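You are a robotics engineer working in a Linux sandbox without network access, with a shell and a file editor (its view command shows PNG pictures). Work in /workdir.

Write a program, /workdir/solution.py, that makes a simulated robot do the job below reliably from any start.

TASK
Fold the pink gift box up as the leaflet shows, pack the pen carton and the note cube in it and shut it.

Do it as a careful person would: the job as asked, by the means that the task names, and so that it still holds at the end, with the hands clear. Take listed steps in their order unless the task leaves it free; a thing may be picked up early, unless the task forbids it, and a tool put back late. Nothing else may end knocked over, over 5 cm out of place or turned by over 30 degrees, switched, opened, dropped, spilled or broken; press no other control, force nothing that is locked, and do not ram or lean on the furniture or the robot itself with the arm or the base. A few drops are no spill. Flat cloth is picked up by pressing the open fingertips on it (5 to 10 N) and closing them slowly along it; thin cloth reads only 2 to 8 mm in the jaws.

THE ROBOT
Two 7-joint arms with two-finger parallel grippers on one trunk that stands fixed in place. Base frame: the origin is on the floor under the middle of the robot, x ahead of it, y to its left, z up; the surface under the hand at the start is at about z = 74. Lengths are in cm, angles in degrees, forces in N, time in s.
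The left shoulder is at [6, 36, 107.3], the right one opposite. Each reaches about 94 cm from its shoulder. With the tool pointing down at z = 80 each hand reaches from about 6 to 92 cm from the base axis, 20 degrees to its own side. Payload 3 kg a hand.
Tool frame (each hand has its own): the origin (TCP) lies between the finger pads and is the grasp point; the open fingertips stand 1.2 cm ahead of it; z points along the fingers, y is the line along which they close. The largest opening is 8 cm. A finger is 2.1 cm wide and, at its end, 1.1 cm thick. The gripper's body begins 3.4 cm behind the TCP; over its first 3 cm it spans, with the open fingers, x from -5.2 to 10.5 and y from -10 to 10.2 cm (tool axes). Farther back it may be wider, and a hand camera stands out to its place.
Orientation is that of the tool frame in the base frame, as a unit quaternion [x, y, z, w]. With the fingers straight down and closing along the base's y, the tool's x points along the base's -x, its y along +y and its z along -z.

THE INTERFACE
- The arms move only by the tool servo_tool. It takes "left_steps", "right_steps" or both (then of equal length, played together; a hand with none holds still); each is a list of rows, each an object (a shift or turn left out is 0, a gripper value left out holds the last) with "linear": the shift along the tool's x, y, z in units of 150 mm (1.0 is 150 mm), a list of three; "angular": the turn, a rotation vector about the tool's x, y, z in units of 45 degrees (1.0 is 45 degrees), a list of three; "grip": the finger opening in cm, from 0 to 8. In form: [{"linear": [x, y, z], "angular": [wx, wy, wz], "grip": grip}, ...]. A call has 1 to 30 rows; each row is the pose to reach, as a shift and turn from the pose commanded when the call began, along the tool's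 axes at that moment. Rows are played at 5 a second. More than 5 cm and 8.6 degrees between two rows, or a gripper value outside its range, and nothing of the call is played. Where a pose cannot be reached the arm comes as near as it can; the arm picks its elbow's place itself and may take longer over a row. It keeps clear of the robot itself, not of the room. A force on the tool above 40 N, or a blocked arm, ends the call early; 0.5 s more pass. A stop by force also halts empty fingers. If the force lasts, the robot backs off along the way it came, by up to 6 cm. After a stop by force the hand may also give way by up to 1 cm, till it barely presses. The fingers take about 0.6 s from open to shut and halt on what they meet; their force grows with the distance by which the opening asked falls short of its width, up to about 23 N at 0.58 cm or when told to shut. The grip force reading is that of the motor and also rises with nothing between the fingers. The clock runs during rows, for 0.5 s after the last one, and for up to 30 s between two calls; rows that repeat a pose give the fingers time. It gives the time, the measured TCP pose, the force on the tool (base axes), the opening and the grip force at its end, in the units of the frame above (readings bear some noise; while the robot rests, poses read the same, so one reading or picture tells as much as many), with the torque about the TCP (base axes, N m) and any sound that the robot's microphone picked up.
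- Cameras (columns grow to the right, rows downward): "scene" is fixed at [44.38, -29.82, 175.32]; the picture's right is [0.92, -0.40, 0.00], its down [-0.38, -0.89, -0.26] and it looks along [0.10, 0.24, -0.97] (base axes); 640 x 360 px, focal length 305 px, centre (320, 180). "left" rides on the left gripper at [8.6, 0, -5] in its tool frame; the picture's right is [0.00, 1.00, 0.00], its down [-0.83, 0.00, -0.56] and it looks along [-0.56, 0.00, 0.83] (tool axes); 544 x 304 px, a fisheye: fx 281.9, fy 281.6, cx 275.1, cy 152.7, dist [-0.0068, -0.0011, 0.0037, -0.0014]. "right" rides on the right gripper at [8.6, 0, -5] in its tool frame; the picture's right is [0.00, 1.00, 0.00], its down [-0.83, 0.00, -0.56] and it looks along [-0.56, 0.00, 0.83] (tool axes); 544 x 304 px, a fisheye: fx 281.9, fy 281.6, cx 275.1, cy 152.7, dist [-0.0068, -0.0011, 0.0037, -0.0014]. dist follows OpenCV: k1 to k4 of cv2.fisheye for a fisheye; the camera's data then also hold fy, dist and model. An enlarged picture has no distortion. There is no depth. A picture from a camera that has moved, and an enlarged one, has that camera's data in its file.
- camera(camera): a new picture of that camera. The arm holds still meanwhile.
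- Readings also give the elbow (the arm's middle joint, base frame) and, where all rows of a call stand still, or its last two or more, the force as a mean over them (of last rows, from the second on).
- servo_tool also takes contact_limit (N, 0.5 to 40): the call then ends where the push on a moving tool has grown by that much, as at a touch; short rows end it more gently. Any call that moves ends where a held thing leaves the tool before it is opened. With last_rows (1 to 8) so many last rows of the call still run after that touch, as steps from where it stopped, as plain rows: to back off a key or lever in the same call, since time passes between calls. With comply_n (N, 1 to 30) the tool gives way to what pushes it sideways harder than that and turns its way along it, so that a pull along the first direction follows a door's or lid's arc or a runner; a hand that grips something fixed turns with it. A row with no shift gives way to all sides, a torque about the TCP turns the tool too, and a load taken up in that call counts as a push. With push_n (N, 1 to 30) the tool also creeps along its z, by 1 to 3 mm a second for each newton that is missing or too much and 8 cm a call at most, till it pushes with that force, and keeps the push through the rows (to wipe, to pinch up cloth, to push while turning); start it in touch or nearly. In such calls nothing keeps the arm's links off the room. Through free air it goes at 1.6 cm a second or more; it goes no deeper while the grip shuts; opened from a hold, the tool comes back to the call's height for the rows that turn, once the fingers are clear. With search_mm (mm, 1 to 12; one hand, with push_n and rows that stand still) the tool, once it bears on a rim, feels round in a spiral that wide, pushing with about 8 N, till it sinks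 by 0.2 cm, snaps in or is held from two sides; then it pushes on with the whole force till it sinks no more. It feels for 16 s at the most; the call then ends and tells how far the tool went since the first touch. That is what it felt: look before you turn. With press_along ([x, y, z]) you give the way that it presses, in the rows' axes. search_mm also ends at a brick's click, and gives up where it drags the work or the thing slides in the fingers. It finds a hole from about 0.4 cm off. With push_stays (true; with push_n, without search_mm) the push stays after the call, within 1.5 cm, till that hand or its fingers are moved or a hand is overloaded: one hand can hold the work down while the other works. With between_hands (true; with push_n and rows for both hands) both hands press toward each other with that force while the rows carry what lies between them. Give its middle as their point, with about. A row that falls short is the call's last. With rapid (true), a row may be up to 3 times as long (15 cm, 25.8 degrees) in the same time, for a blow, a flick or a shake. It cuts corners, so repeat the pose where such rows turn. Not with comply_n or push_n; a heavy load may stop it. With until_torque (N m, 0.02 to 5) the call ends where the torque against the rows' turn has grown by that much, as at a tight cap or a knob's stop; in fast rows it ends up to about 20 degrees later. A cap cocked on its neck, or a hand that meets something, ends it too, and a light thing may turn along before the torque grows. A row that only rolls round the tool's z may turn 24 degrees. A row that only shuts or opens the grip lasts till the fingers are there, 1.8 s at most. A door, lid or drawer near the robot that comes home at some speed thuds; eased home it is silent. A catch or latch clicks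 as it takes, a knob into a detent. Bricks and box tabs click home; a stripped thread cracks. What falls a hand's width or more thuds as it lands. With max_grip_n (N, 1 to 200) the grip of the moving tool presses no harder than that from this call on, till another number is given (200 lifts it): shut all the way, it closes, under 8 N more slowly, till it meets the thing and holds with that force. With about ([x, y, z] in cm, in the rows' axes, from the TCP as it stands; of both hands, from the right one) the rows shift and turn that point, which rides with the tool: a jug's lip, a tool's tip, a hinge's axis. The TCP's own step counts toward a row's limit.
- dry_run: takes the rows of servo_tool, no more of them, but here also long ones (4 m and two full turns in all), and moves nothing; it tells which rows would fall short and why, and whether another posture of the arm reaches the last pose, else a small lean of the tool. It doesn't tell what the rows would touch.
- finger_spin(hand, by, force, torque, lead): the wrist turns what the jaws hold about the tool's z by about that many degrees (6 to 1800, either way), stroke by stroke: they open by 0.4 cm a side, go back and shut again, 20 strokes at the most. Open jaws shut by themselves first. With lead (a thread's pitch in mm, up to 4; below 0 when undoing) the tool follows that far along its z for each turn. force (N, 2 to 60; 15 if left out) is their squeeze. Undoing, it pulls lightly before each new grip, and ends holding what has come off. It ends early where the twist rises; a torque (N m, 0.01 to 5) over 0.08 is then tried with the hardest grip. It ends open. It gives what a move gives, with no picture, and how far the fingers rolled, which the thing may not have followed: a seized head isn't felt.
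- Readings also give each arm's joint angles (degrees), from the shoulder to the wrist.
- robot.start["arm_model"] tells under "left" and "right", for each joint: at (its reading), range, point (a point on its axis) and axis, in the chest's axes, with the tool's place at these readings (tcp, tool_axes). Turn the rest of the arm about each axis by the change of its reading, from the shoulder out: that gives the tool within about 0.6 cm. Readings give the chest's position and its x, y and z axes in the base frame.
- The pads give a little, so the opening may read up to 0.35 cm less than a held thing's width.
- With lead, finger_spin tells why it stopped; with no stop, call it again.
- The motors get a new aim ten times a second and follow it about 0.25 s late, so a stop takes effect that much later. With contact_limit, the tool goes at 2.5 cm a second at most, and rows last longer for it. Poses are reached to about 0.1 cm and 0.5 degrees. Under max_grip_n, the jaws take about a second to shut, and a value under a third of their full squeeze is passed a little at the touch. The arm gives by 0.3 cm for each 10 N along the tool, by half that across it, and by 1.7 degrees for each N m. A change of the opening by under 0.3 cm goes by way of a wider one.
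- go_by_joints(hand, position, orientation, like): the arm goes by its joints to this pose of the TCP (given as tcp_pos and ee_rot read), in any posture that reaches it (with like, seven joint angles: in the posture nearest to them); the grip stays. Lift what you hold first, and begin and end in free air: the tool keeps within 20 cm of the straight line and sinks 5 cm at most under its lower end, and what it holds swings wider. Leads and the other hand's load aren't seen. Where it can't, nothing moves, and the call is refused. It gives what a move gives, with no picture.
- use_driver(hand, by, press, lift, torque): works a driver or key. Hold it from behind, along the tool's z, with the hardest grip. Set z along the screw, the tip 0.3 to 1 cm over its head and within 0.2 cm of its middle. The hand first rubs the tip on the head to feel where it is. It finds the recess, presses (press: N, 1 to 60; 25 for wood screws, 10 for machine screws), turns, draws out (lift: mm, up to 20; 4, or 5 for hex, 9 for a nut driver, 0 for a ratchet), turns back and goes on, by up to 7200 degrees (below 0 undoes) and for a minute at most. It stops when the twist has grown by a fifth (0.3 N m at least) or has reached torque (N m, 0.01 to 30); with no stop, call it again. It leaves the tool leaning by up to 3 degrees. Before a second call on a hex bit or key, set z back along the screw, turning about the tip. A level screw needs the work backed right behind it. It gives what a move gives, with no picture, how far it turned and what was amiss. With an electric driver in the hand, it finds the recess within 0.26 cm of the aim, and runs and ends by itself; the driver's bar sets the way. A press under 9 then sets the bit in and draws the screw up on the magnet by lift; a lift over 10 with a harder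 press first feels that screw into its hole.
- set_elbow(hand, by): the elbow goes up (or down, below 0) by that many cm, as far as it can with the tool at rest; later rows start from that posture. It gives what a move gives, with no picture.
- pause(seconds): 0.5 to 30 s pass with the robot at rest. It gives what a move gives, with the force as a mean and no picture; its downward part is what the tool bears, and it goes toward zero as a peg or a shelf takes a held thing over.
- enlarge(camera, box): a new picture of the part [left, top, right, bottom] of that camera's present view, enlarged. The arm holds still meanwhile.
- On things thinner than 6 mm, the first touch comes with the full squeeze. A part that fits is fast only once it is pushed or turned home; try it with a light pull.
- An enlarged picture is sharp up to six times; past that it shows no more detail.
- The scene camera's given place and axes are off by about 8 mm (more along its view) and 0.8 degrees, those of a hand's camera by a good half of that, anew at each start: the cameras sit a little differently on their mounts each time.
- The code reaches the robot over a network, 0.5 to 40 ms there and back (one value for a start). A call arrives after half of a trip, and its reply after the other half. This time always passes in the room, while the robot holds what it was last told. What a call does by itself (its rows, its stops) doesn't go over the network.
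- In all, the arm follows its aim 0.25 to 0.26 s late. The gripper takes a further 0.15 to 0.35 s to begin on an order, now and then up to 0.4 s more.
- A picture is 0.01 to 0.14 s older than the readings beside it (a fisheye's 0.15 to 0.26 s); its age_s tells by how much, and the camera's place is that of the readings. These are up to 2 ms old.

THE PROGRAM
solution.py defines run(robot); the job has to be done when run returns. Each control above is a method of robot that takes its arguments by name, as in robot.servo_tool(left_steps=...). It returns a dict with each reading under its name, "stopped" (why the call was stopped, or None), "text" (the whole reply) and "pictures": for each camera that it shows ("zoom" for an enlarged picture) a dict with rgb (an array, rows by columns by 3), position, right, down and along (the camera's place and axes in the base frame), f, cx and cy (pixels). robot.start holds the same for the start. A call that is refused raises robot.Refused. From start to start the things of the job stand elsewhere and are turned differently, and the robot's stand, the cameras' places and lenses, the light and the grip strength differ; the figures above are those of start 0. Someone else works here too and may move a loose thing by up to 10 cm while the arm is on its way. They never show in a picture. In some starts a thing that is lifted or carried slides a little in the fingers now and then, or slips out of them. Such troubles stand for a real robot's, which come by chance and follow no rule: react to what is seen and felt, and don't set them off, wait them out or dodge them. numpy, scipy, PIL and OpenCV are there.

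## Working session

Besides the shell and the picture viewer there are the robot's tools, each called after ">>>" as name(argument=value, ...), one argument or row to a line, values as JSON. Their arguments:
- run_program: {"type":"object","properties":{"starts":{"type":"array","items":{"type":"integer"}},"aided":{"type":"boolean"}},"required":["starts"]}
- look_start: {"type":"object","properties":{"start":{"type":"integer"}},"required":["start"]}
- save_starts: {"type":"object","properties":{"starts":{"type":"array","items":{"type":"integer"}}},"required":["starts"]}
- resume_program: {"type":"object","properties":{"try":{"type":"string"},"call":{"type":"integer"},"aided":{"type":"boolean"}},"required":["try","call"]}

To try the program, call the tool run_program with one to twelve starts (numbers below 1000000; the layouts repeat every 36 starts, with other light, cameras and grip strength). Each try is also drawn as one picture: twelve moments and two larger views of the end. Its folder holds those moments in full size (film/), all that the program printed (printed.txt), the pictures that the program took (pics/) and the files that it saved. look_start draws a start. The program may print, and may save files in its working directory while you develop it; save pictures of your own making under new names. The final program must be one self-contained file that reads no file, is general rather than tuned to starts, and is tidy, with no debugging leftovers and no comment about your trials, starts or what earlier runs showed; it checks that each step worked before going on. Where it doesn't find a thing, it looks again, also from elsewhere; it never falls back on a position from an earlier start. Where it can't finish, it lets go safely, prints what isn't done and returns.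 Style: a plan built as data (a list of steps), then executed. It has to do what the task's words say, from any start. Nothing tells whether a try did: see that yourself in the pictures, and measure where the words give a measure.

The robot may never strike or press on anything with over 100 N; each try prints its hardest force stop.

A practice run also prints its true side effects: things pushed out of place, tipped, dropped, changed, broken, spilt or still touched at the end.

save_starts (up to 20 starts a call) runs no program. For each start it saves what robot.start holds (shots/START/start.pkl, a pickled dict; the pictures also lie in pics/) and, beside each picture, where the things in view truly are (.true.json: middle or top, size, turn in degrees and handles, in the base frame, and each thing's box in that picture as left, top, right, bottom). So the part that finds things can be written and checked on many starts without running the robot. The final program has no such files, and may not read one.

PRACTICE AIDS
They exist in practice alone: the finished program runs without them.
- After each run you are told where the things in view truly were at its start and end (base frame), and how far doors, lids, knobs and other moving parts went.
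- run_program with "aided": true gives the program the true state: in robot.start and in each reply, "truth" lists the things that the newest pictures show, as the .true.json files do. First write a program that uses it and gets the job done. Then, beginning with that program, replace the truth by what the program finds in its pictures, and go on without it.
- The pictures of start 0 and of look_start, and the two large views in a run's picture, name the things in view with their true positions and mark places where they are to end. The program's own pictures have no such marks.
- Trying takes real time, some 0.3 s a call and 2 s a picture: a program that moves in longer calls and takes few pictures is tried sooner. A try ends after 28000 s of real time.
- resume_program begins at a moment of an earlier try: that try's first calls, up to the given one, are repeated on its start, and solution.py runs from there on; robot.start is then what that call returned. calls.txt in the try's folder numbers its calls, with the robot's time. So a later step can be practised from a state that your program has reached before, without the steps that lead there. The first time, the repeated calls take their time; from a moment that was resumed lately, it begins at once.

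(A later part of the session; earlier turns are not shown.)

>>> run_program(
  starts=[112,113,121,119,76],
  aided=true,
)

```text
start 112: the program ran to its end; ended at 745 s after 356 calls; force stops 0; side effects: none; picture: runs/098_start112/film.png
truly, at the start (base frame, cm): pink gift box middle [67.8, 17.1, 74.1], turned 177.0 degrees; pen carton middle [55.9, 41.4, 74.8], turned 96.0 degrees; pink gift box inside top [67.8, 16.7, 74.3], turned 177.0 degrees; note cube middle [50.7, -26.1, 75.2], turned -34.0 degrees; pink gift box right front ear middle [56.2, 26.3, 74.1], turned to -0.0 degrees (shut 90.0, open 0.0); pink gift box tuck flap middle [66.4, -8.1, 74.1], turned to -0.0 degrees (shut 90.0, open 0.0); pink gift box front wall middle [68.3, 25.7, 74.1], turned to 0.0 degrees (shut 90.0, open 0.0); pink gift box right lid wing middle [56.1, 0.5, 74.1], turned to 0.0 degrees (shut 90.0, open 0.0); pink gift box right outer wall middle [55.2, 17.8, 74.1], turned to -0.0 degrees (shut 90.0, open 0.0); pink gift box right wall top middle [52.1, 18.0, 74.1], turned to 0.0 degrees (shut 90.0, open 0.0); pink gift box right inner wall middle [49.1, 18.2, 74.1], turned to 0.0 degrees (shut 90.0, open 0.0); pink gift box lid middle [66.8, 0.0, 74.1], turned to -0.0 degrees (shut 90.0, open 0.0); pink gift box right back ear middle [55.2, 9.3, 74.1], turned to 0.0 degrees (shut 90.0, open 0.0); pink gift box left lid wing middle [77.5, -0.7, 74.1], turned to 0.0 degrees (shut 90.0, open 0.0); pink gift box left front ear middle [80.3, 25.0, 74.1], turned to -0.0 degrees (shut 90.0, open 0.0); pink gift box back wall middle [67.3, 8.5, 74.1], turned to -0.0 degrees (shut 90.0, open 0.0)
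truly, at the end (base frame, cm): pink gift box left wall top middle [54.0, 14.1, 79.7], turned to 81.4 degrees (shut 90.0, open 0.0); pink gift box right wall top middle [54.3, -5.0, 79.7], turned to 81.5 degrees (shut 90.0, open 0.0); pink gift box left outer wall middle [54.0, 14.4, 76.9], turned to 89.6 degrees (shut 90.0, open 0.0); pink gift box right outer wall middle [54.3, -5.3, 76.9], turned to 89.6 degrees (shut 90.0, open 0.0); pink gift box left inner wall middle [54.0, 13.7, 77.0], turned to 97.8 degrees (shut 90.0, open 0.0); pink gift box right inner wall middle [54.3, -4.6, 77.0], turned to 97.7 degrees (shut 90.0, open 0.0); pink gift box right lid wing middle [54.3, -4.0, 77.4], turned to 94.5 degrees (shut 90.0, open 0.0); pink gift box lid middle [54.2, 4.5, 79.4], turned to 90.9 degrees (shut 90.0, open 0.0); header sign middle [63.5, -47.5, 78.8], turned 0.0 degrees; pink gift box front wall middle [48.2, 4.5, 76.9], turned to 89.0 degrees (shut 90.0, open 0.0); pink gift box back wall middle [60.0, 4.6, 76.9], turned to 91.4 degrees (shut 90.0, open 0.0); sign holder middle [63.5, -47.5, 75.0], turned -90.0 degrees; small bagged notepad middle [53.5, -59.0, 78.4], turned -90.0 degrees; small bagged notepad middle [57.5, -59.0, 78.4], turned -90.0 degrees; square bagged notepad middle [61.5, -59.0, 79.6], turned -90.0 degrees; square bagged notepad middle [65.5, -59.0, 79.6], turned -90.0 degrees
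truly, parts that move: pink gift box right front ear turns from 90 (shut) to 0 (open) degrees: -0 at the start, -7.2 to 133 on the way, 89.5 at the end; pink gift box tuck flap turns from 90 (shut) to 0 (open) degrees: -0 at the start, -0 to 115.3 on the way, 88.6 at the end; pink gift box front wall turns from 90 (shut) to 0 (open) degrees: 0 at the start, 0 to 139.7 on the way, 89 at the end; pink gift box right lid wing turns from 90 (shut) to 0 (open) degrees: 0 at the start, 0 to 172 on the way, 94.5 at the end; pink gift box right outer wall turns from 90 (shut) to 0 (open) degrees: -0 at the start, -0 to 90.3 on the way, 89.6 at the end; pink gift box right wall top turns from 90 (shut) to 0 (open) degrees: 0 at the start, -0.3 to 98.9 on the way, 81.5 at the end; pink gift box right inner wall turns from 90 (shut) to 0 (open) degrees: 0 at the start, 0 to 108.1 on the way, 97.7 at the end; pink gift box lid turns from 90 (shut) to 0 (open) degrees: -0 at the start, -70.3 to 90.9 on the way, 90.9 at the end

start 113: the program ran to its end; ended at 739 s after 348 calls; force stops 0; side effects: none; picture: runs/098_start113/film.png
truly, at the start (base frame, cm): pink gift box middle [56.3, 9.7, 74.1], turned -176.0 degrees; pen carton middle [65.9, 33.7, 74.8], turned 30.0 degrees; pink gift box inside top [56.3, 9.3, 74.3], turned -176.0 degrees; note cube middle [45.6, -22.1, 75.2], turned -42.0 degrees; pink gift box tuck flap middle [58.0, -15.5, 74.1], turned to -0.0 degrees (shut 90.0, open 0.0); pink gift box lid middle [57.4, -7.4, 74.1], turned to -0.0 degrees (shut 90.0, open 0.0); pink gift box left lid wing middle [68.1, -6.8, 74.1], turned to 0.0 degrees (shut 90.0, open 0.0); pink gift box right lid wing middle [46.8, -8.3, 74.1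], turned to 0.0 degrees (shut 90.0, open 0.0); pink gift box back wall middle [56.9, 1.1, 74.1], turned to -0.0 degrees (shut 90.0, open 0.0); pink gift box left back ear middle [68.9, 2.0, 74.1], turned to 0.0 degrees (shut 90.0, open 0.0); pink gift box right back ear middle [44.8, 0.4, 74.1], turned to 0.0 degrees (shut 90.0, open 0.0); header sign middle [58.5, -47.5, 78.8], turned 0.0 degrees; pink gift box front wall middle [55.7, 18.3, 74.1], turned to 0.0 degrees (shut 90.0, open 0.0); sign holder middle [58.5, -47.5, 75.0], turned -90.0 degrees; pink gift box right front ear middle [43.7, 17.4, 74.1], turned to -0.0 degrees (shut 90.0, open 0.0); pink gift box left front ear middle [67.8, 19.0, 74.1], turned to -0.0 degrees (shut 90.0, open 0.0)
truly, at the end (base frame, cm): pink gift box right wall top middle [55.0, -5.2, 79.7], turned to 80.9 degrees (shut 90.0, open 0.0); pink gift box left wall top middle [54.8, 13.9, 79.7], turned to 80.7 degrees (shut 90.0, open 0.0); pink gift box right outer wall middle [55.0, -5.5, 76.9], turned to 89.6 degrees (shut 90.0, open 0.0); pink gift box left outer wall middle [54.8, 14.2, 76.9], turned to 89.6 degrees (shut 90.0, open 0.0); pink gift box right inner wall middle [55.0, -4.8, 77.1], turned to 98.2 degrees (shut 90.0, open 0.0); pink gift box right lid wing middle [54.9, -4.2, 77.4], turned to 95.1 degrees (shut 90.0, open 0.0); pink gift box left inner wall middle [54.8, 13.5, 77.1], turned to 98.5 degrees (shut 90.0, open 0.0); header sign middle [58.5, -47.5, 78.8], turned 0.0 degrees; pink gift box lid middle [54.9, 4.3, 79.4], turned to 90.9 degrees (shut 90.0, open 0.0); pink gift box front wall middle [48.9, 4.3, 76.9], turned to 89.1 degrees (shut 90.0, open 0.0); pink gift box tuck flap middle [49.2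, 4.3, 76.8], turned to 88.6 degrees (shut 90.0, open 0.0); sign holder middle [58.5, -47.5, 75.0], turned -90.0 degrees; pink gift box back wall middle [60.7, 4.4, 76.9], turned to 91.4 degrees (shut 90.0, open 0.0); square bagged notepad middle [56.5, -59.0, 79.6], turned -90.0 degrees; small bagged notepad middle [52.5, -59.0, 78.4], turned -90.0 degrees; small bagged notepad middle [48.5, -59.0, 78.4], turned -90.0 degrees
truly, parts that move: pink gift box tuck flap turns from 90 (shut) to 0 (open) degrees: -0 at the start, -0 to 110.4 on the way, 88.6 at the end; pink gift box lid turns from 90 (shut) to 0 (open) degrees: -0 at the start, -70.7 to 90.9 on the way, 90.9 at the end; pink gift box left lid wing turns from 90 (shut) to 0 (open) degrees: 0 at the start, 0 to 172 on the way, 94.2 at the end; pink gift box right lid wing turns from 90 (shut) to 0 (open) degrees: 0 at the start, -1.1 to 172 on the way, 95.1 at the end; pink gift box back wall turns from 90 (shut) to 0 (open) degrees: -0 at the start, -0 to 137.1 on the way, 91.4 at the end; pink gift box left back ear turns from 90 (shut) to 0 (open) degrees: 0 at the start, -1.2 to 107 on the way, 89.5 at the end; pink gift box right back ear turns from 90 (shut) to 0 (open) degrees: 0 at the start, -3.8 to 137.3 on the way, 89.5 at the end; pink gift box front wall turns from 90 (shut) to 0 (open) degrees: 0 at the start, -0.1 to 139.5 on the way, 89.1 at the end

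start 121: the program ran to its end; ended at 700 s after 326 calls; force stops 1, the hardest at 40 N; side effects: none; picture: runs/098_start121/film.png
truly, at the start (base frame, cm): pink gift box middle [56.1, 6.7, 74.1], turned -79.0 degrees; pen carton middle [70.1, 36.8, 74.8], turned 115.0 degrees; pink gift box inside top [56.4, 6.8, 74.3], turned -79.0 degrees; note cube middle [57.2, -26.5, 75.2], turned -35.0 degrees; pink gift box left inner wall middle [52.5, 25.1, 74.1], turned to 0.0 degrees (shut 90.0, open 0.0); pink gift box right inner wall middle [59.6, -11.6, 74.1], turned to 0.0 degrees (shut 90.0, open 0.0); pink gift box left wall top middle [53.0, 22.1, 74.1], turned to 0.0 degrees (shut 90.0, open 0.0); pink gift box right wall top middle [59.1, -8.7, 74.1], turned to 0.0 degrees (shut 90.0, open 0.0); pink gift box right front ear middle [50.0, -6.8, 74.1], turned to -0.0 degrees (shut 90.0, open 0.0); pink gift box right outer wall middle [58.5, -5.6, 74.1], turned to -0.0 degrees (shut 90.0, open 0.0); pink gift box left outer wall middle [53.6, 19.1, 74.1], turned to -0.0 degrees (shut 90.0, open 0.0); pink gift box left back ear middle [62.1, 20.2, 74.1], turned to 0.0 degrees (shut 90.0, open 0.0); pink gift box left front ear middle [45.4, 17.0, 74.1], turned to -0.0 degrees (shut 90.0, open 0.0); pink gift box right back ear middle [66.7, -3.5, 74.1], turned to 0.0 degrees (shut 90.0, open 0.0); pink gift box left lid wing middle [71.0, 20.6, 74.1], turned to 0.0 degrees (shut 90.0, open 0.0); pink gift box front wall middle [47.6, 5.1, 74.1], turned to 0.0 degrees (shut 90.0, open 0.0)
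truly, at the end (base frame, cm): pink gift box left wall top middle [54.4, 9.4, 79.7], turned to 81.4 degrees (shut 90.0, open 0.0); pink gift box right wall top middle [54.5, -9.6, 79.7], turned to 81.5 degrees (shut 90.0, open 0.0); pink gift box left outer wall middle [54.4, 9.8, 76.9], turned to 89.6 degrees (shut 90.0, open 0.0); pink gift box right outer wall middle [54.5, -9.9, 76.9], turned to 89.6 degrees (shut 90.0, open 0.0); pink gift box left inner wall middle [54.4, 9.0, 77.0], turned to 97.8 degrees (shut 90.0, open 0.0); pink gift box right inner wall middle [54.5, -9.2, 77.0], turned to 97.6 degrees (shut 90.0, open 0.0); pink gift box right lid wing middle [54.5, -8.6, 77.4], turned to 94.1 degrees (shut 90.0, open 0.0); pink gift box lid middle [54.5, -0.1, 79.4], turned to 90.9 degrees (shut 90.0, open 0.0); header sign middle [58.5, -52.5, 78.8], turned 0.0 degrees; pink gift box front wall middle [48.5, -0.1, 76.9], turned to 89.0 degrees (shut 90.0, open 0.0); sign holder middle [58.5, -52.5, 75.0], turned -90.0 degrees; pink gift box back wall middle [60.3, -0.1, 76.9], turned to 91.4 degrees (shut 90.0, open 0.0); square bagged notepad middle [56.5, -64.0, 79.6], turned -90.0 degrees; small bagged notepad middle [48.5, -64.0, 78.4], turned -90.0 degrees; small bagged notepad middle [52.5, -64.0, 78.4], turned -90.0 degrees; square bagged notepad middle [60.5, -64.0, 79.6], turned -90.0 degrees
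truly, parts that move: pink gift box left inner wall turns from 90 (shut) to 0 (open) degrees: 0 at the start, 0 to 109.5 on the way, 97.8 at the end; pink gift box right inner wall turns from 90 (shut) to 0 (open) degrees: 0 at the start, 0 to 108.4 on the way, 97.6 at the end; pink gift box left wall top turns from 90 (shut) to 0 (open) degrees: 0 at the start, 0 to 98.4 on the way, 81.4 at the end; pink gift box right wall top turns from 90 (shut) to 0 (open) degrees: 0 at the start, -0.3 to 99.3 on the way, 81.5 at the end; pink gift box right front ear turns from 90 (shut) to 0 (open) degrees: -0 at the start, -8.4 to 141.9 on the way, 89.5 at the end; pink gift box right outer wall turns from 90 (shut) to 0 (open) degrees: -0 at the start, -0 to 90.4 on the way, 89.6 at the end; pink gift box left outer wall turns from 90 (shut) to 0 (open) degrees: -0 at the start, -0 to 90 on the way, 89.6 at the end; pink gift box left back ear turns from 90 (shut) to 0 (open) degrees: 0 at the start, -1.2 to 108.3 on the way, 89.5 at the end

start 119: the program ran to its end; ended at 723 s after 340 calls; force stops 0; side effects: none; picture: runs/098_start119/film.png
truly, at the start (base frame, cm): pink gift box middle [55.0, -5.7, 74.1], turned -97.0 degrees; pen carton middle [57.6, 25.2, 74.8], turned 177.0 degrees; pink gift box inside top [55.4, -5.8, 74.3], turned -97.0 degrees; note cube middle [66.1, -30.0, 75.2], turned 160.0 degrees; pink gift box right back ear middle [62.0, -18.8, 74.1], turned to 0.0 degrees (shut 90.0, open 0.0); pink gift box right inner wall middle [52.7, -24.3, 74.1], turned to 0.0 degrees (shut 90.0, open 0.0); pink gift box right wall top middle [53.1, -21.3, 74.1], turned to 0.0 degrees (shut 90.0, open 0.0); pink gift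 box left inner wall middle [57.2, 12.9, 74.1], turned to 0.0 degrees (shut 90.0, open 0.0); pink gift box right lid wing middle [70.8, -18.5, 74.1], turned to 0.0 degrees (shut 90.0, open 0.0); pink gift box left wall top middle [56.9, 9.8, 74.1], turned to 0.0 degrees (shut 90.0, open 0.0); pink gift box right outer wall middle [53.4, -18.2, 74.1], turned to -0.0 degrees (shut 90.0, open 0.0); pink gift box left outer wall middle [56.5, 6.8, 74.1], turned to -0.0 degrees (shut 90.0, open 0.0); pink gift box left front ear middle [48.0, 7.3, 74.1], turned to -0.0 degrees (shut 90.0, open 0.0); header sign middle [58.5, -52.5, 78.8], turned 0.0 degrees; pink gift box left back ear middle [64.9, 5.2, 74.1], turned to 0.0 degrees (shut 90.0, open 0.0); pink gift box right front ear middle [45.0, -16.7, 74.1], turned to -0.0 degrees (shut 90.0, open 0.0)
truly, at the end (base frame, cm): pink gift box right wall top middle [54.0, -9.9, 79.7], turned to 81.1 degrees (shut 90.0, open 0.0); pink gift box left wall top middle [53.7, 9.1, 79.7], turned to 80.6 degrees (shut 90.0, open 0.0); pink gift box right outer wall middle [54.0, -10.3, 76.9], turned to 89.6 degrees (shut 90.0, open 0.0); pink gift box left outer wall middle [53.7, 9.4, 76.9], turned to 89.6 degrees (shut 90.0, open 0.0); pink gift box right inner wall middle [54.0, -9.6, 77.1], turned to 98.0 degrees (shut 90.0, open 0.0); pink gift box left inner wall middle [53.7, 8.7, 77.1], turned to 98.6 degrees (shut 90.0, open 0.0); pink gift box right lid wing middle [54.0, -8.9, 77.4], turned to 95.0 degrees (shut 90.0, open 0.0); header sign middle [58.5, -52.5, 78.8], turned 0.0 degrees; pink gift box lid middle [53.9, -0.4, 79.4], turned to 90.9 degrees (shut 90.0, open 0.0); pink gift box front wall middle [47.9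, -0.5, 76.9], turned to 89.0 degrees (shut 90.0, open 0.0); pink gift box tuck flap middle [48.2, -0.5, 76.8], turned to 88.6 degrees (shut 90.0, open 0.0); sign holder middle [58.5, -52.5, 75.0], turned -90.0 degrees; pink gift box back wall middle [59.7, -0.3, 76.9], turned to 91.4 degrees (shut 90.0, open 0.0); square bagged notepad middle [56.5, -64.0, 79.6], turned -90.0 degrees; small bagged notepad middle [48.5, -64.0, 78.4], turned -90.0 degrees; small bagged notepad middle [52.5, -64.0, 78.4], turned -90.0 degrees
truly, parts that move: pink gift box right back ear turns from 90 (shut) to 0 (open) degrees: 0 at the start, -5.1 to 138.3 on the way, 89.5 at the end; pink gift box right inner wall turns from 90 (shut) to 0 (open) degrees: 0 at the start, 0 to 110.9 on the way, 98 at the end; pink gift box right wall top turns from 90 (shut) to 0 (open) degrees: 0 at the start, -0.3 to 99.4 on the way, 81.1 at the end; pink gift box left inner wall turns from 90 (shut) to 0 (open) degrees: 0 at the start, 0 to 109.7 on the way, 98.6 at the end; pink gift box right lid wing turns from 90 (shut) to 0 (open) degrees: 0 at the start, -0.4 to 172 on the way, 95 at the end; pink gift box left wall top turns from 90 (shut) to 0 (open) degrees: 0 at the start, 0 to 98.6 on the way, 80.6 at the end; pink gift box right outer wall turns from 90 (shut) to 0 (open) degrees: -0 at the start, -0 to 90.4 on the way, 89.6 at the end; pink gift box left outer wall turns from 90 (shut) to 0 (open) degrees: -0 at the start, -0 to 90.3 on the way, 89.6 at the end

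start 76: the program ran to its end; ended at 602 s after 287 calls; force stops 1, the hardest at 40 N; side effects: desk set front is still touched; picture: runs/098_start76/film.png
truly, at the start (base frame, cm): pink gift box middle [67.8, 17.1, 74.1], turned 177.0 degrees; pen carton middle [55.9, 41.4, 74.8], turned 96.0 degrees; pink gift box inside top [67.8, 16.7, 74.3], turned 177.0 degrees; note cube middle [50.7, -26.1, 75.2], turned -34.0 degrees; pink gift box tuck flap middle [66.4, -8.1, 74.1], turned to -0.0 degrees (shut 90.0, open 0.0); pink gift box right front ear middle [56.2, 26.3, 74.1], turned to -0.0 degrees (shut 90.0, open 0.0); pink gift box right inner wall middle [49.1, 18.2, 74.1], turned to 0.0 degrees (shut 90.0, open 0.0); pink gift box lid middle [66.8, 0.0, 74.1], turned to -0.0 degrees (shut 90.0, open 0.0); pink gift box right lid wing middle [56.1, 0.5, 74.1], turned to 0.0 degrees (shut 90.0, open 0.0); pink gift box right wall top middle [52.1, 18.0, 74.1], turned to 0.0 degrees (shut 90.0, open 0.0); pink gift box right outer wall middle [55.2, 17.8, 74.1], turned to -0.0 degrees (shut 90.0, open 0.0); pink gift box left lid wing middle [77.5, -0.7, 74.1], turned to 0.0 degrees (shut 90.0, open 0.0); pink gift box front wall middle [68.3, 25.7, 74.1], turned to 0.0 degrees (shut 90.0, open 0.0); pink gift box back wall middle [67.3, 8.5, 74.1], turned to -0.0 degrees (shut 90.0, open 0.0); pink gift box right back ear middle [55.2, 9.3, 74.1], turned to 0.0 degrees (shut 90.0, open 0.0); header sign middle [63.5, -47.5, 78.8], turned 0.0 degrees
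truly, at the end (base frame, cm): pink gift box middle [55.0, 4.4, 74.1], turned -90.0 degrees; pen carton middle [55.8, 42.9, 74.8], turned 180.0 degrees; pink gift box inside top [55.4, 4.4, 74.3], turned -90.0 degrees; pink gift box front wall middle [49.0, 4.4, 76.9], turned to 87.6 degrees (shut 90.0, open 0.0); pink gift box right front ear middle [51.6, -5.1, 76.9], turned to 89.5 degrees (shut 90.0, open 0.0); pink gift box right inner wall middle [55.1, -4.7, 77.0], turned to 96.7 degrees (shut 90.0, open 0.0); pink gift box right wall top middle [55.1, -5.1, 79.7], turned to 82.5 degrees (shut 90.0, open 0.0); pink gift box right outer wall middle [55.1, -5.4, 76.9], turned to 89.5 degrees (shut 90.0, open 0.0); pink gift box left front ear middle [51.6, 13.9, 76.9], turned to 89.5 degrees (shut 90.0, open 0.0); pink gift box left inner wall middle [55.0, 13.6, 77.1], turned to 97.9 degrees (shut 90.0, open 0.0); pink gift box back wall middle [61.2, 4.4, 76.9], turned to 83.6 degrees (shut 90.0, open 0.0); pink gift box right back ear middle [58.7, -5.1, 77.0], turned to 89.8 degrees (shut 90.0, open 0.0); pink gift box left wall top middle [55.0, 13.9, 79.7], turned to 81.3 degrees (shut 90.0, open 0.0); pink gift box left outer wall middle [55.0, 14.3, 76.9], turned to 89.5 degrees (shut 90.0, open 0.0); pink gift box left back ear middle [58.6, 13.9, 77.0], turned to 89.5 degrees (shut 90.0, open 0.0); pink gift box lid middle [65.0, 4.4, 84.2], turned to -30.3 degrees (shut 90.0, open 0.0)
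truly, parts that move: pink gift box tuck flap turns from 90 (shut) to 0 (open) degrees: -0 at the start, -0 to 93 on the way, 47.8 at the end; pink gift box right front ear turns from 90 (shut) to 0 (open) degrees: -0 at the start, -10.6 to 139 on the way, 89.5 at the end; pink gift box right inner wall turns from 90 (shut) to 0 (open) degrees: 0 at the start, 0 to 110.2 on the way, 96.7 at the end; pink gift box lid turns from 90 (shut) to 0 (open) degrees: -0 at the start, -69.9 to 15.6 on the way, -30.3 at the end; pink gift box right lid wing turns from 90 (shut) to 0 (open) degrees: 0 at the start, 0 to 172 on the way, 95.3 at the end; pink gift box right wall top turns from 90 (shut) to 0 (open) degrees: 0 at the start, -0.3 to 98.8 on the way, 82.5 at the end; pink gift box right outer wall turns from 90 (shut) to 0 (open) degrees: -0 at the start, -0 to 90.4 on the way, 89.5 at the end; pink gift box left lid wing turns from 90 (shut) to 0 (open) degrees: 0 at the start, 0 to 172 on the way, 93.1 at the end
FAILED fold the tuck flap tuck flap and lid are not bent as they should be
```

```bash
cd /workdir; cp dev/final_v3.py solution.py; dev/s.sh 5; for n in 112 113 119 121; do echo; awk '/^== 31/{f=1} f' runs/098_start$n/log.txt | cut -c1-170 | sed -n '1p;4,16p'; done
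```

```text
runs/098_start112
== 0 look over the table after call 0 t=0 box(67.8, 17.1, 177.0, 0) 
   places [[52.6, 4.5], [50.2, 4.5], [55.0, 4.5]]
== 4 lift the front wall after call 78 t=127.0 box(52.6, 3.3, -91.0, 0) lfe=1
   ['llw=94', 'rlw=95']
== END 356 745.3 box(54.2, 4.5, -89.0, 0) lbe=90 lfe=90 liw=98 llw=94 low=90 lwt=81 rbe=90 rfe=90 riw=98 rlw=94 row=90 rwt=82
runs/098_start113
== 0 look over the table after call 0 t=0 box(56.3, 9.7, -176.0, 0) 
   places [[47.6, 4.5], [47.0, 4.5], [55.0, 4.5]]
3     fit_box [48.1 -0.1 -95.1] err [-1.1 -4.1 23.9] share 0.09 {}
== 4 lift the front wall after call 70 t=123.8 box(46.5, 2.7, -92.0, 0) 
27     fit_box [54.6 4.6 -90.3] err [-0.5 0.2 -0.3] share 0.62 {'lid': -33, 'flap': 50}
   ['llw=94', 'rlw=95']
== END 348 739.2 box(54.9, 4.3, -89.0, 0) lbe=90 lfe=90 liw=98 llw=94 low=90 lwt=81 rbe=90 rfe=90 riw=98 rlw=95 row=90 rwt=81
runs/098_start119
== 0 look over the table after call 0 t=0 box(55.0, -5.7, -97.0, 0) 
   places [[48.2, 0.0], [47.0, 0.0], [55.0, 0.0]]
== 4 lift the front wall after call 45 t=79.8 box(47.9, -1.3, -91.0, 0) 
   ['llw=95', 'rlw=95']
29 ! #266 l(-36.0,-1.7,4.5) g0.03 J[  0  20   0 141   1  19 -17] stopped in row 4 (left hand): the held thing left the tool; the commanded pose is now the measured one 
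29     fit_item [51.5 0.6 -89.9] err [-4.1 -37.7 -89.9] share 0.26
29     packed False
== END 340 722.6 box(53.8, -0.4, -89.0, 0) bw=91 fw=89 liw=99 low=90 lwt=81 l=91 riw=98 row=90 rwt=81 tf=89
runs/098_start121
== 0 look over the table after call 0 t=0 box(56.1, 6.7, -79.0, 0) 
   places [[48.2, 0.0], [47.0, 0.0], [55.0, 0.0]]
== 4 lift the front wall after call 48 t=77.7 box(48.1, 1.2, -90.0, 0) 
9 ! #114 r(7.0,-5.9,2.5) g0.24 J[-24  44  47 131 -62  21 -18] stopped in row 2 (right hand): the force on the tool passed its limit at 40 N (the readings are from after the stop); the commanded pose is now the me box(55.1, 0.0, -90.0, 0) 
   ['llw=95', 'rlw=94']
== END 326 699.5 box(54.5, -0.1, -90.0, 0) lbe=90 lfe=90 liw=98 llw=95 low=90 lwt=81 rbe=90 rfe=90 riw=98 rlw=94 row=90 rwt=82
runs/098_start76
== 0 look over the table after call 0 t=0 box(67.8, 17.1, 177.0, 0) 
   places [[53.2, 4.5], [50.8, 4.5], [55.0, 4.5]]
== 4 lift the front wall after call 78 t=126.0 box(53.2, 3.3, -90.0, 0) lfe=1
22 ! #238 [lF[-6 -1 2]] r(9.2,-0.9,1.9) F[8 1 7] g0.9 J[ 36  34  -3 121   4  25  30] stopped in row 3 (left hand): the force on the tool passed its limit at 40 N (the readings are from after the stop); the commanded pose is now the mea riw=110 rwt=70
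== 27 fold the tuck flap after call 277 t=577.5 box(54.9, 4.4, -90.0, 2) bw=85 fw=90 lfe=90 liw=98 low=90 lwt=81 l=3 rbe=90 rfe=90 riw=97 row=90 rwt=82
  #278 l(-24.9,1.9,28.1) g5.04 [rF[-1 0 5]] 
  #279 l(-22.1,5.0,28.0) g5.04 [rF[2 0 6]] 
  #280 l(-4.3,6.4,23.6) g5.04 [rF[1 -1 6]] 
  #281 l(-4.6,6.5,18.2) g5.04 [rF[1 -1 6]] 
  #282 l(-4.6,6.5,18.2) g0.26 [rF[1 1 7]] l=1
  #283 l(-4.6,17.7,9.0) F[0 2 5] g0.26 [rF[-1 1 6]] box(55.1, 4.4, -90.0, 0) fw=88 l=-70 tf=93
  #284 l(-4.6,13.2,15.6) g0.26 [rF[1 0 6]] l=-30 tf=52
  #285 l(-4.6,13.3,15.7) g4.04 [rF[-1 2 5]] tf=48
  #286 l(-24.1,6.1,24.1) g8.02 [rF[1 -1 7]] 
    fit_box [55.1 4.6 -89.9] err [0.1 0.2 0.1] share 0.63 {'lid': -30, 'flap': -114}
FAILED 27 fold the tuck flap Failed('tuck flap and lid are not bent as they should be') 


== 31 shut the lid after call 336 t=692.5 box(54.8, 4.5, -90.0, 0) lbe=90 lfe=90 liw=98 llw=94 low=90 lwt=81 rbe=90 rfe=90 riw=98 rlw=94 row=90 rwt=81
  #339 r(0.0,-6.2,5.7) g3.97 
  #340 l(0.2,2.2,8.9) F[0 2 3] g0.01 box(54.8, 4.5, -89.0, 0) bw=89 l=56 tf=47
  #341 r(0.1,-12.0,13.1) g3.97 
    fit_box [54.7 4.5 -89.3] err [0 -0.1 -0.3] share 0.88 {'lid': 55, 'flap': 50}
    fit_box [54.5 4.8 -89.4] err [-0.2 0.2 -0.4] share 0.66 {'lid': 53}
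  #344 [lF[1 5 6]] r(0.1,-4.8,8.9) F[-2 -5 0] g3.97 l=52 tf=108
    fit_box [54.6 4.8 -89.8] err [-0.2 0.3 -0.8] share 0.62 {'lid': 51}
  #346 l(0.0,1.2,7.7) F[1 6 6] g0.01 r(0.1,-5.6,6.6) F[0 -5 -2] g3.97 bw=91 l=66 tf=115
  #347 r(0.1,-9.0,4.0) g3.97 box(54.5, 4.6, -89.0, 0) l=70 tf=101
  #348 l(0.1,0.0,5.9) F[-2 4 8] g0.01 box(54.2, 4.5, -89.0, 0) l=91 tf=89
  #349 r(0.1,-7.4,4.0) g3.97 TOUCH 
    press_lid_home True
  #350 l(-0.0,7.0,22.6) g0.01 r(-0.0,-15.2,10.9) g3.97 

== 31 shut the lid after call 328 t=685.9 box(55.0, 4.4, -90.0, 0) lbe=90 lfe=90 liw=99 llw=94 low=90 lwt=81 rbe=90 rfe=90 riw=98 rlw=95 row=90 rwt=81
  #331 r(-0.1,-6.2,5.7) F[0 -3 4] g3.99 
  #332 l(0.1,2.1,8.9) F[0 1 3] g0.02 bw=88 l=58 tf=47
  #333 r(0.1,-12.0,13.0) g3.98 
    fit_box [55.1 4.4 -89.5] err [0.1 -0.1 0.5] share 0.87 {'lid': 57, 'flap': 52}
    fit_box [54.7 4.7 -89.4] err [-0.3 0.2 0.6] share 0.61 {'lid': 54}
  #336 [lF[0 6 5]] r(-0.0,-4.5,8.9) F[1 -6 0] g3.98 box(55.3, 4.5, -89.0, 0) l=56 tf=109
    fit_box [55 4.7 -89.2] err [-0.3 0.2 -0.2] share 0.61 {'lid': 53}
  #338 l(-0.0,1.1,7.7) F[0 8 7] g0.02 r(-0.0,-5.5,6.5) F[0 -7 -3] g3.98 box(55.5, 4.5, -90.0, 0) bw=90 l=69
  #339 [lF[0 2 4]] r(-0.0,-9.0,4.1) g3.98 box(55.3, 4.4, -89.0, 0) l=72 tf=100
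  #340 l(0.1,-0.1,5.9) F[-1 3 10] g0.02 box(54.8, 4.3, -89.0, 0) l=91 tf=89
  #341 r(-0.0,-7.3,4.1) g3.98 TOUCH 
    press_lid_home True
  #342 l(0.0,7.0,22.3) g0.02 r(0.1,-15.0,11.0) g3.98 

== 31 shut the lid after call 320 t=669.7 box(54.6, -0.2, -90.0, 0) lbe=90 liw=99 llw=95 low=90 lwt=80 rbe=90 riw=98 rlw=95 row=90 rwt=81 tf=48
  #323 r(-0.0,-6.2,5.7) g4.0 
  #324 l(0.0,2.1,9.1) F[0 2 3] g0.02 bw=90 l=53 tf=48
  #325 r(-0.0,-12.0,13.0) g4.0 
    fit_box [54.4 -0.3 -88.8] err [0 -0.1 0.2] share 0.86 {'lid': 54, 'flap': 48}
    fit_box [54.3 -0.2 -88.7] err [-0.1 0 0.3] share 0.77 {'lid': 53}
  #328 [lF[0 4 5]] r(-0.0,-4.7,8.8) F[1 -4 -1] g3.99 l=50 tf=112
    fit_box [54.3 -0.2 -88.5] err [-0.2 0 0.5] share 0.72 {'lid': 51}
  #330 l(-0.0,1.1,7.8) F[-1 7 4] g0.02 r(-0.0,-5.5,6.6) F[1 -5 -2] g3.99 l=66 tf=116
  #331 r(-0.1,-9.1,4.1) g3.99 box(54.1, -0.4, -89.0, 0) l=69 tf=101
  #332 l(0.1,-0.0,5.9) F[-1 3 8] g0.02 box(53.7, -0.4, -89.0, 0) l=91 tf=89
  #333 r(-0.0,-7.4,4.0) g3.99 TOUCH 
    press_lid_home True
  #334 l(0.1,7.1,22.5) g0.02 r(-0.0,-15.0,11.0) g3.99 

== 31 shut the lid after call 306 t=646.1 box(54.9, 0.0, -90.0, 0) lbe=90 lfe=90 liw=98 llw=95 low=90 lwt=81 rbe=90 rfe=90 riw=98 rlw=94 row=90 rwt=81
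  #309 r(0.0,-6.2,5.7) g4.0 
  #310 l(0.1,2.1,9.0) F[0 0 4] g0.02 bw=88 l=57 tf=48
  #311 r(-0.1,-12.0,13.0) g4.0 
    fit_box [54.9 -0.1 -89.7] err [0 -0.1 0.3] share 0.84 {'lid': 56, 'flap': 52}
    fit_box [54.7 0 -89.6] err [-0.2 0 0.4] share 0.70 {'lid': 55}
  #314 [lF[-1 6 5]] r(-0.2,-4.7,8.9) F[-1 -6 -1] g3.97 l=54 tf=107
    fit_box [54.8 0 -89.6] err [-0.2 0 0.4] share 0.75 {'lid': 53}
  #316 l(0.0,1.1,7.7) F[-1 6 5] g0.02 r(-0.1,-5.6,6.5) F[1 -6 -2] g4.0 bw=91 l=68 tf=111
  #317 [lF[0 1 4]] r(-0.1,-9.0,4.0) g4.0 l=70 tf=100
  #318 l(0.1,0.0,5.9) F[-2 5 10] g0.02 box(54.4, -0.1, -90.0, 0) l=91 tf=89
  #319 r(-0.1,-7.3,4.0) g4.0 TOUCH 
    press_lid_home True
  #320 l(-0.0,7.1,22.6) g0.02 r(0.0,-15.0,11.1) g4.0 
```

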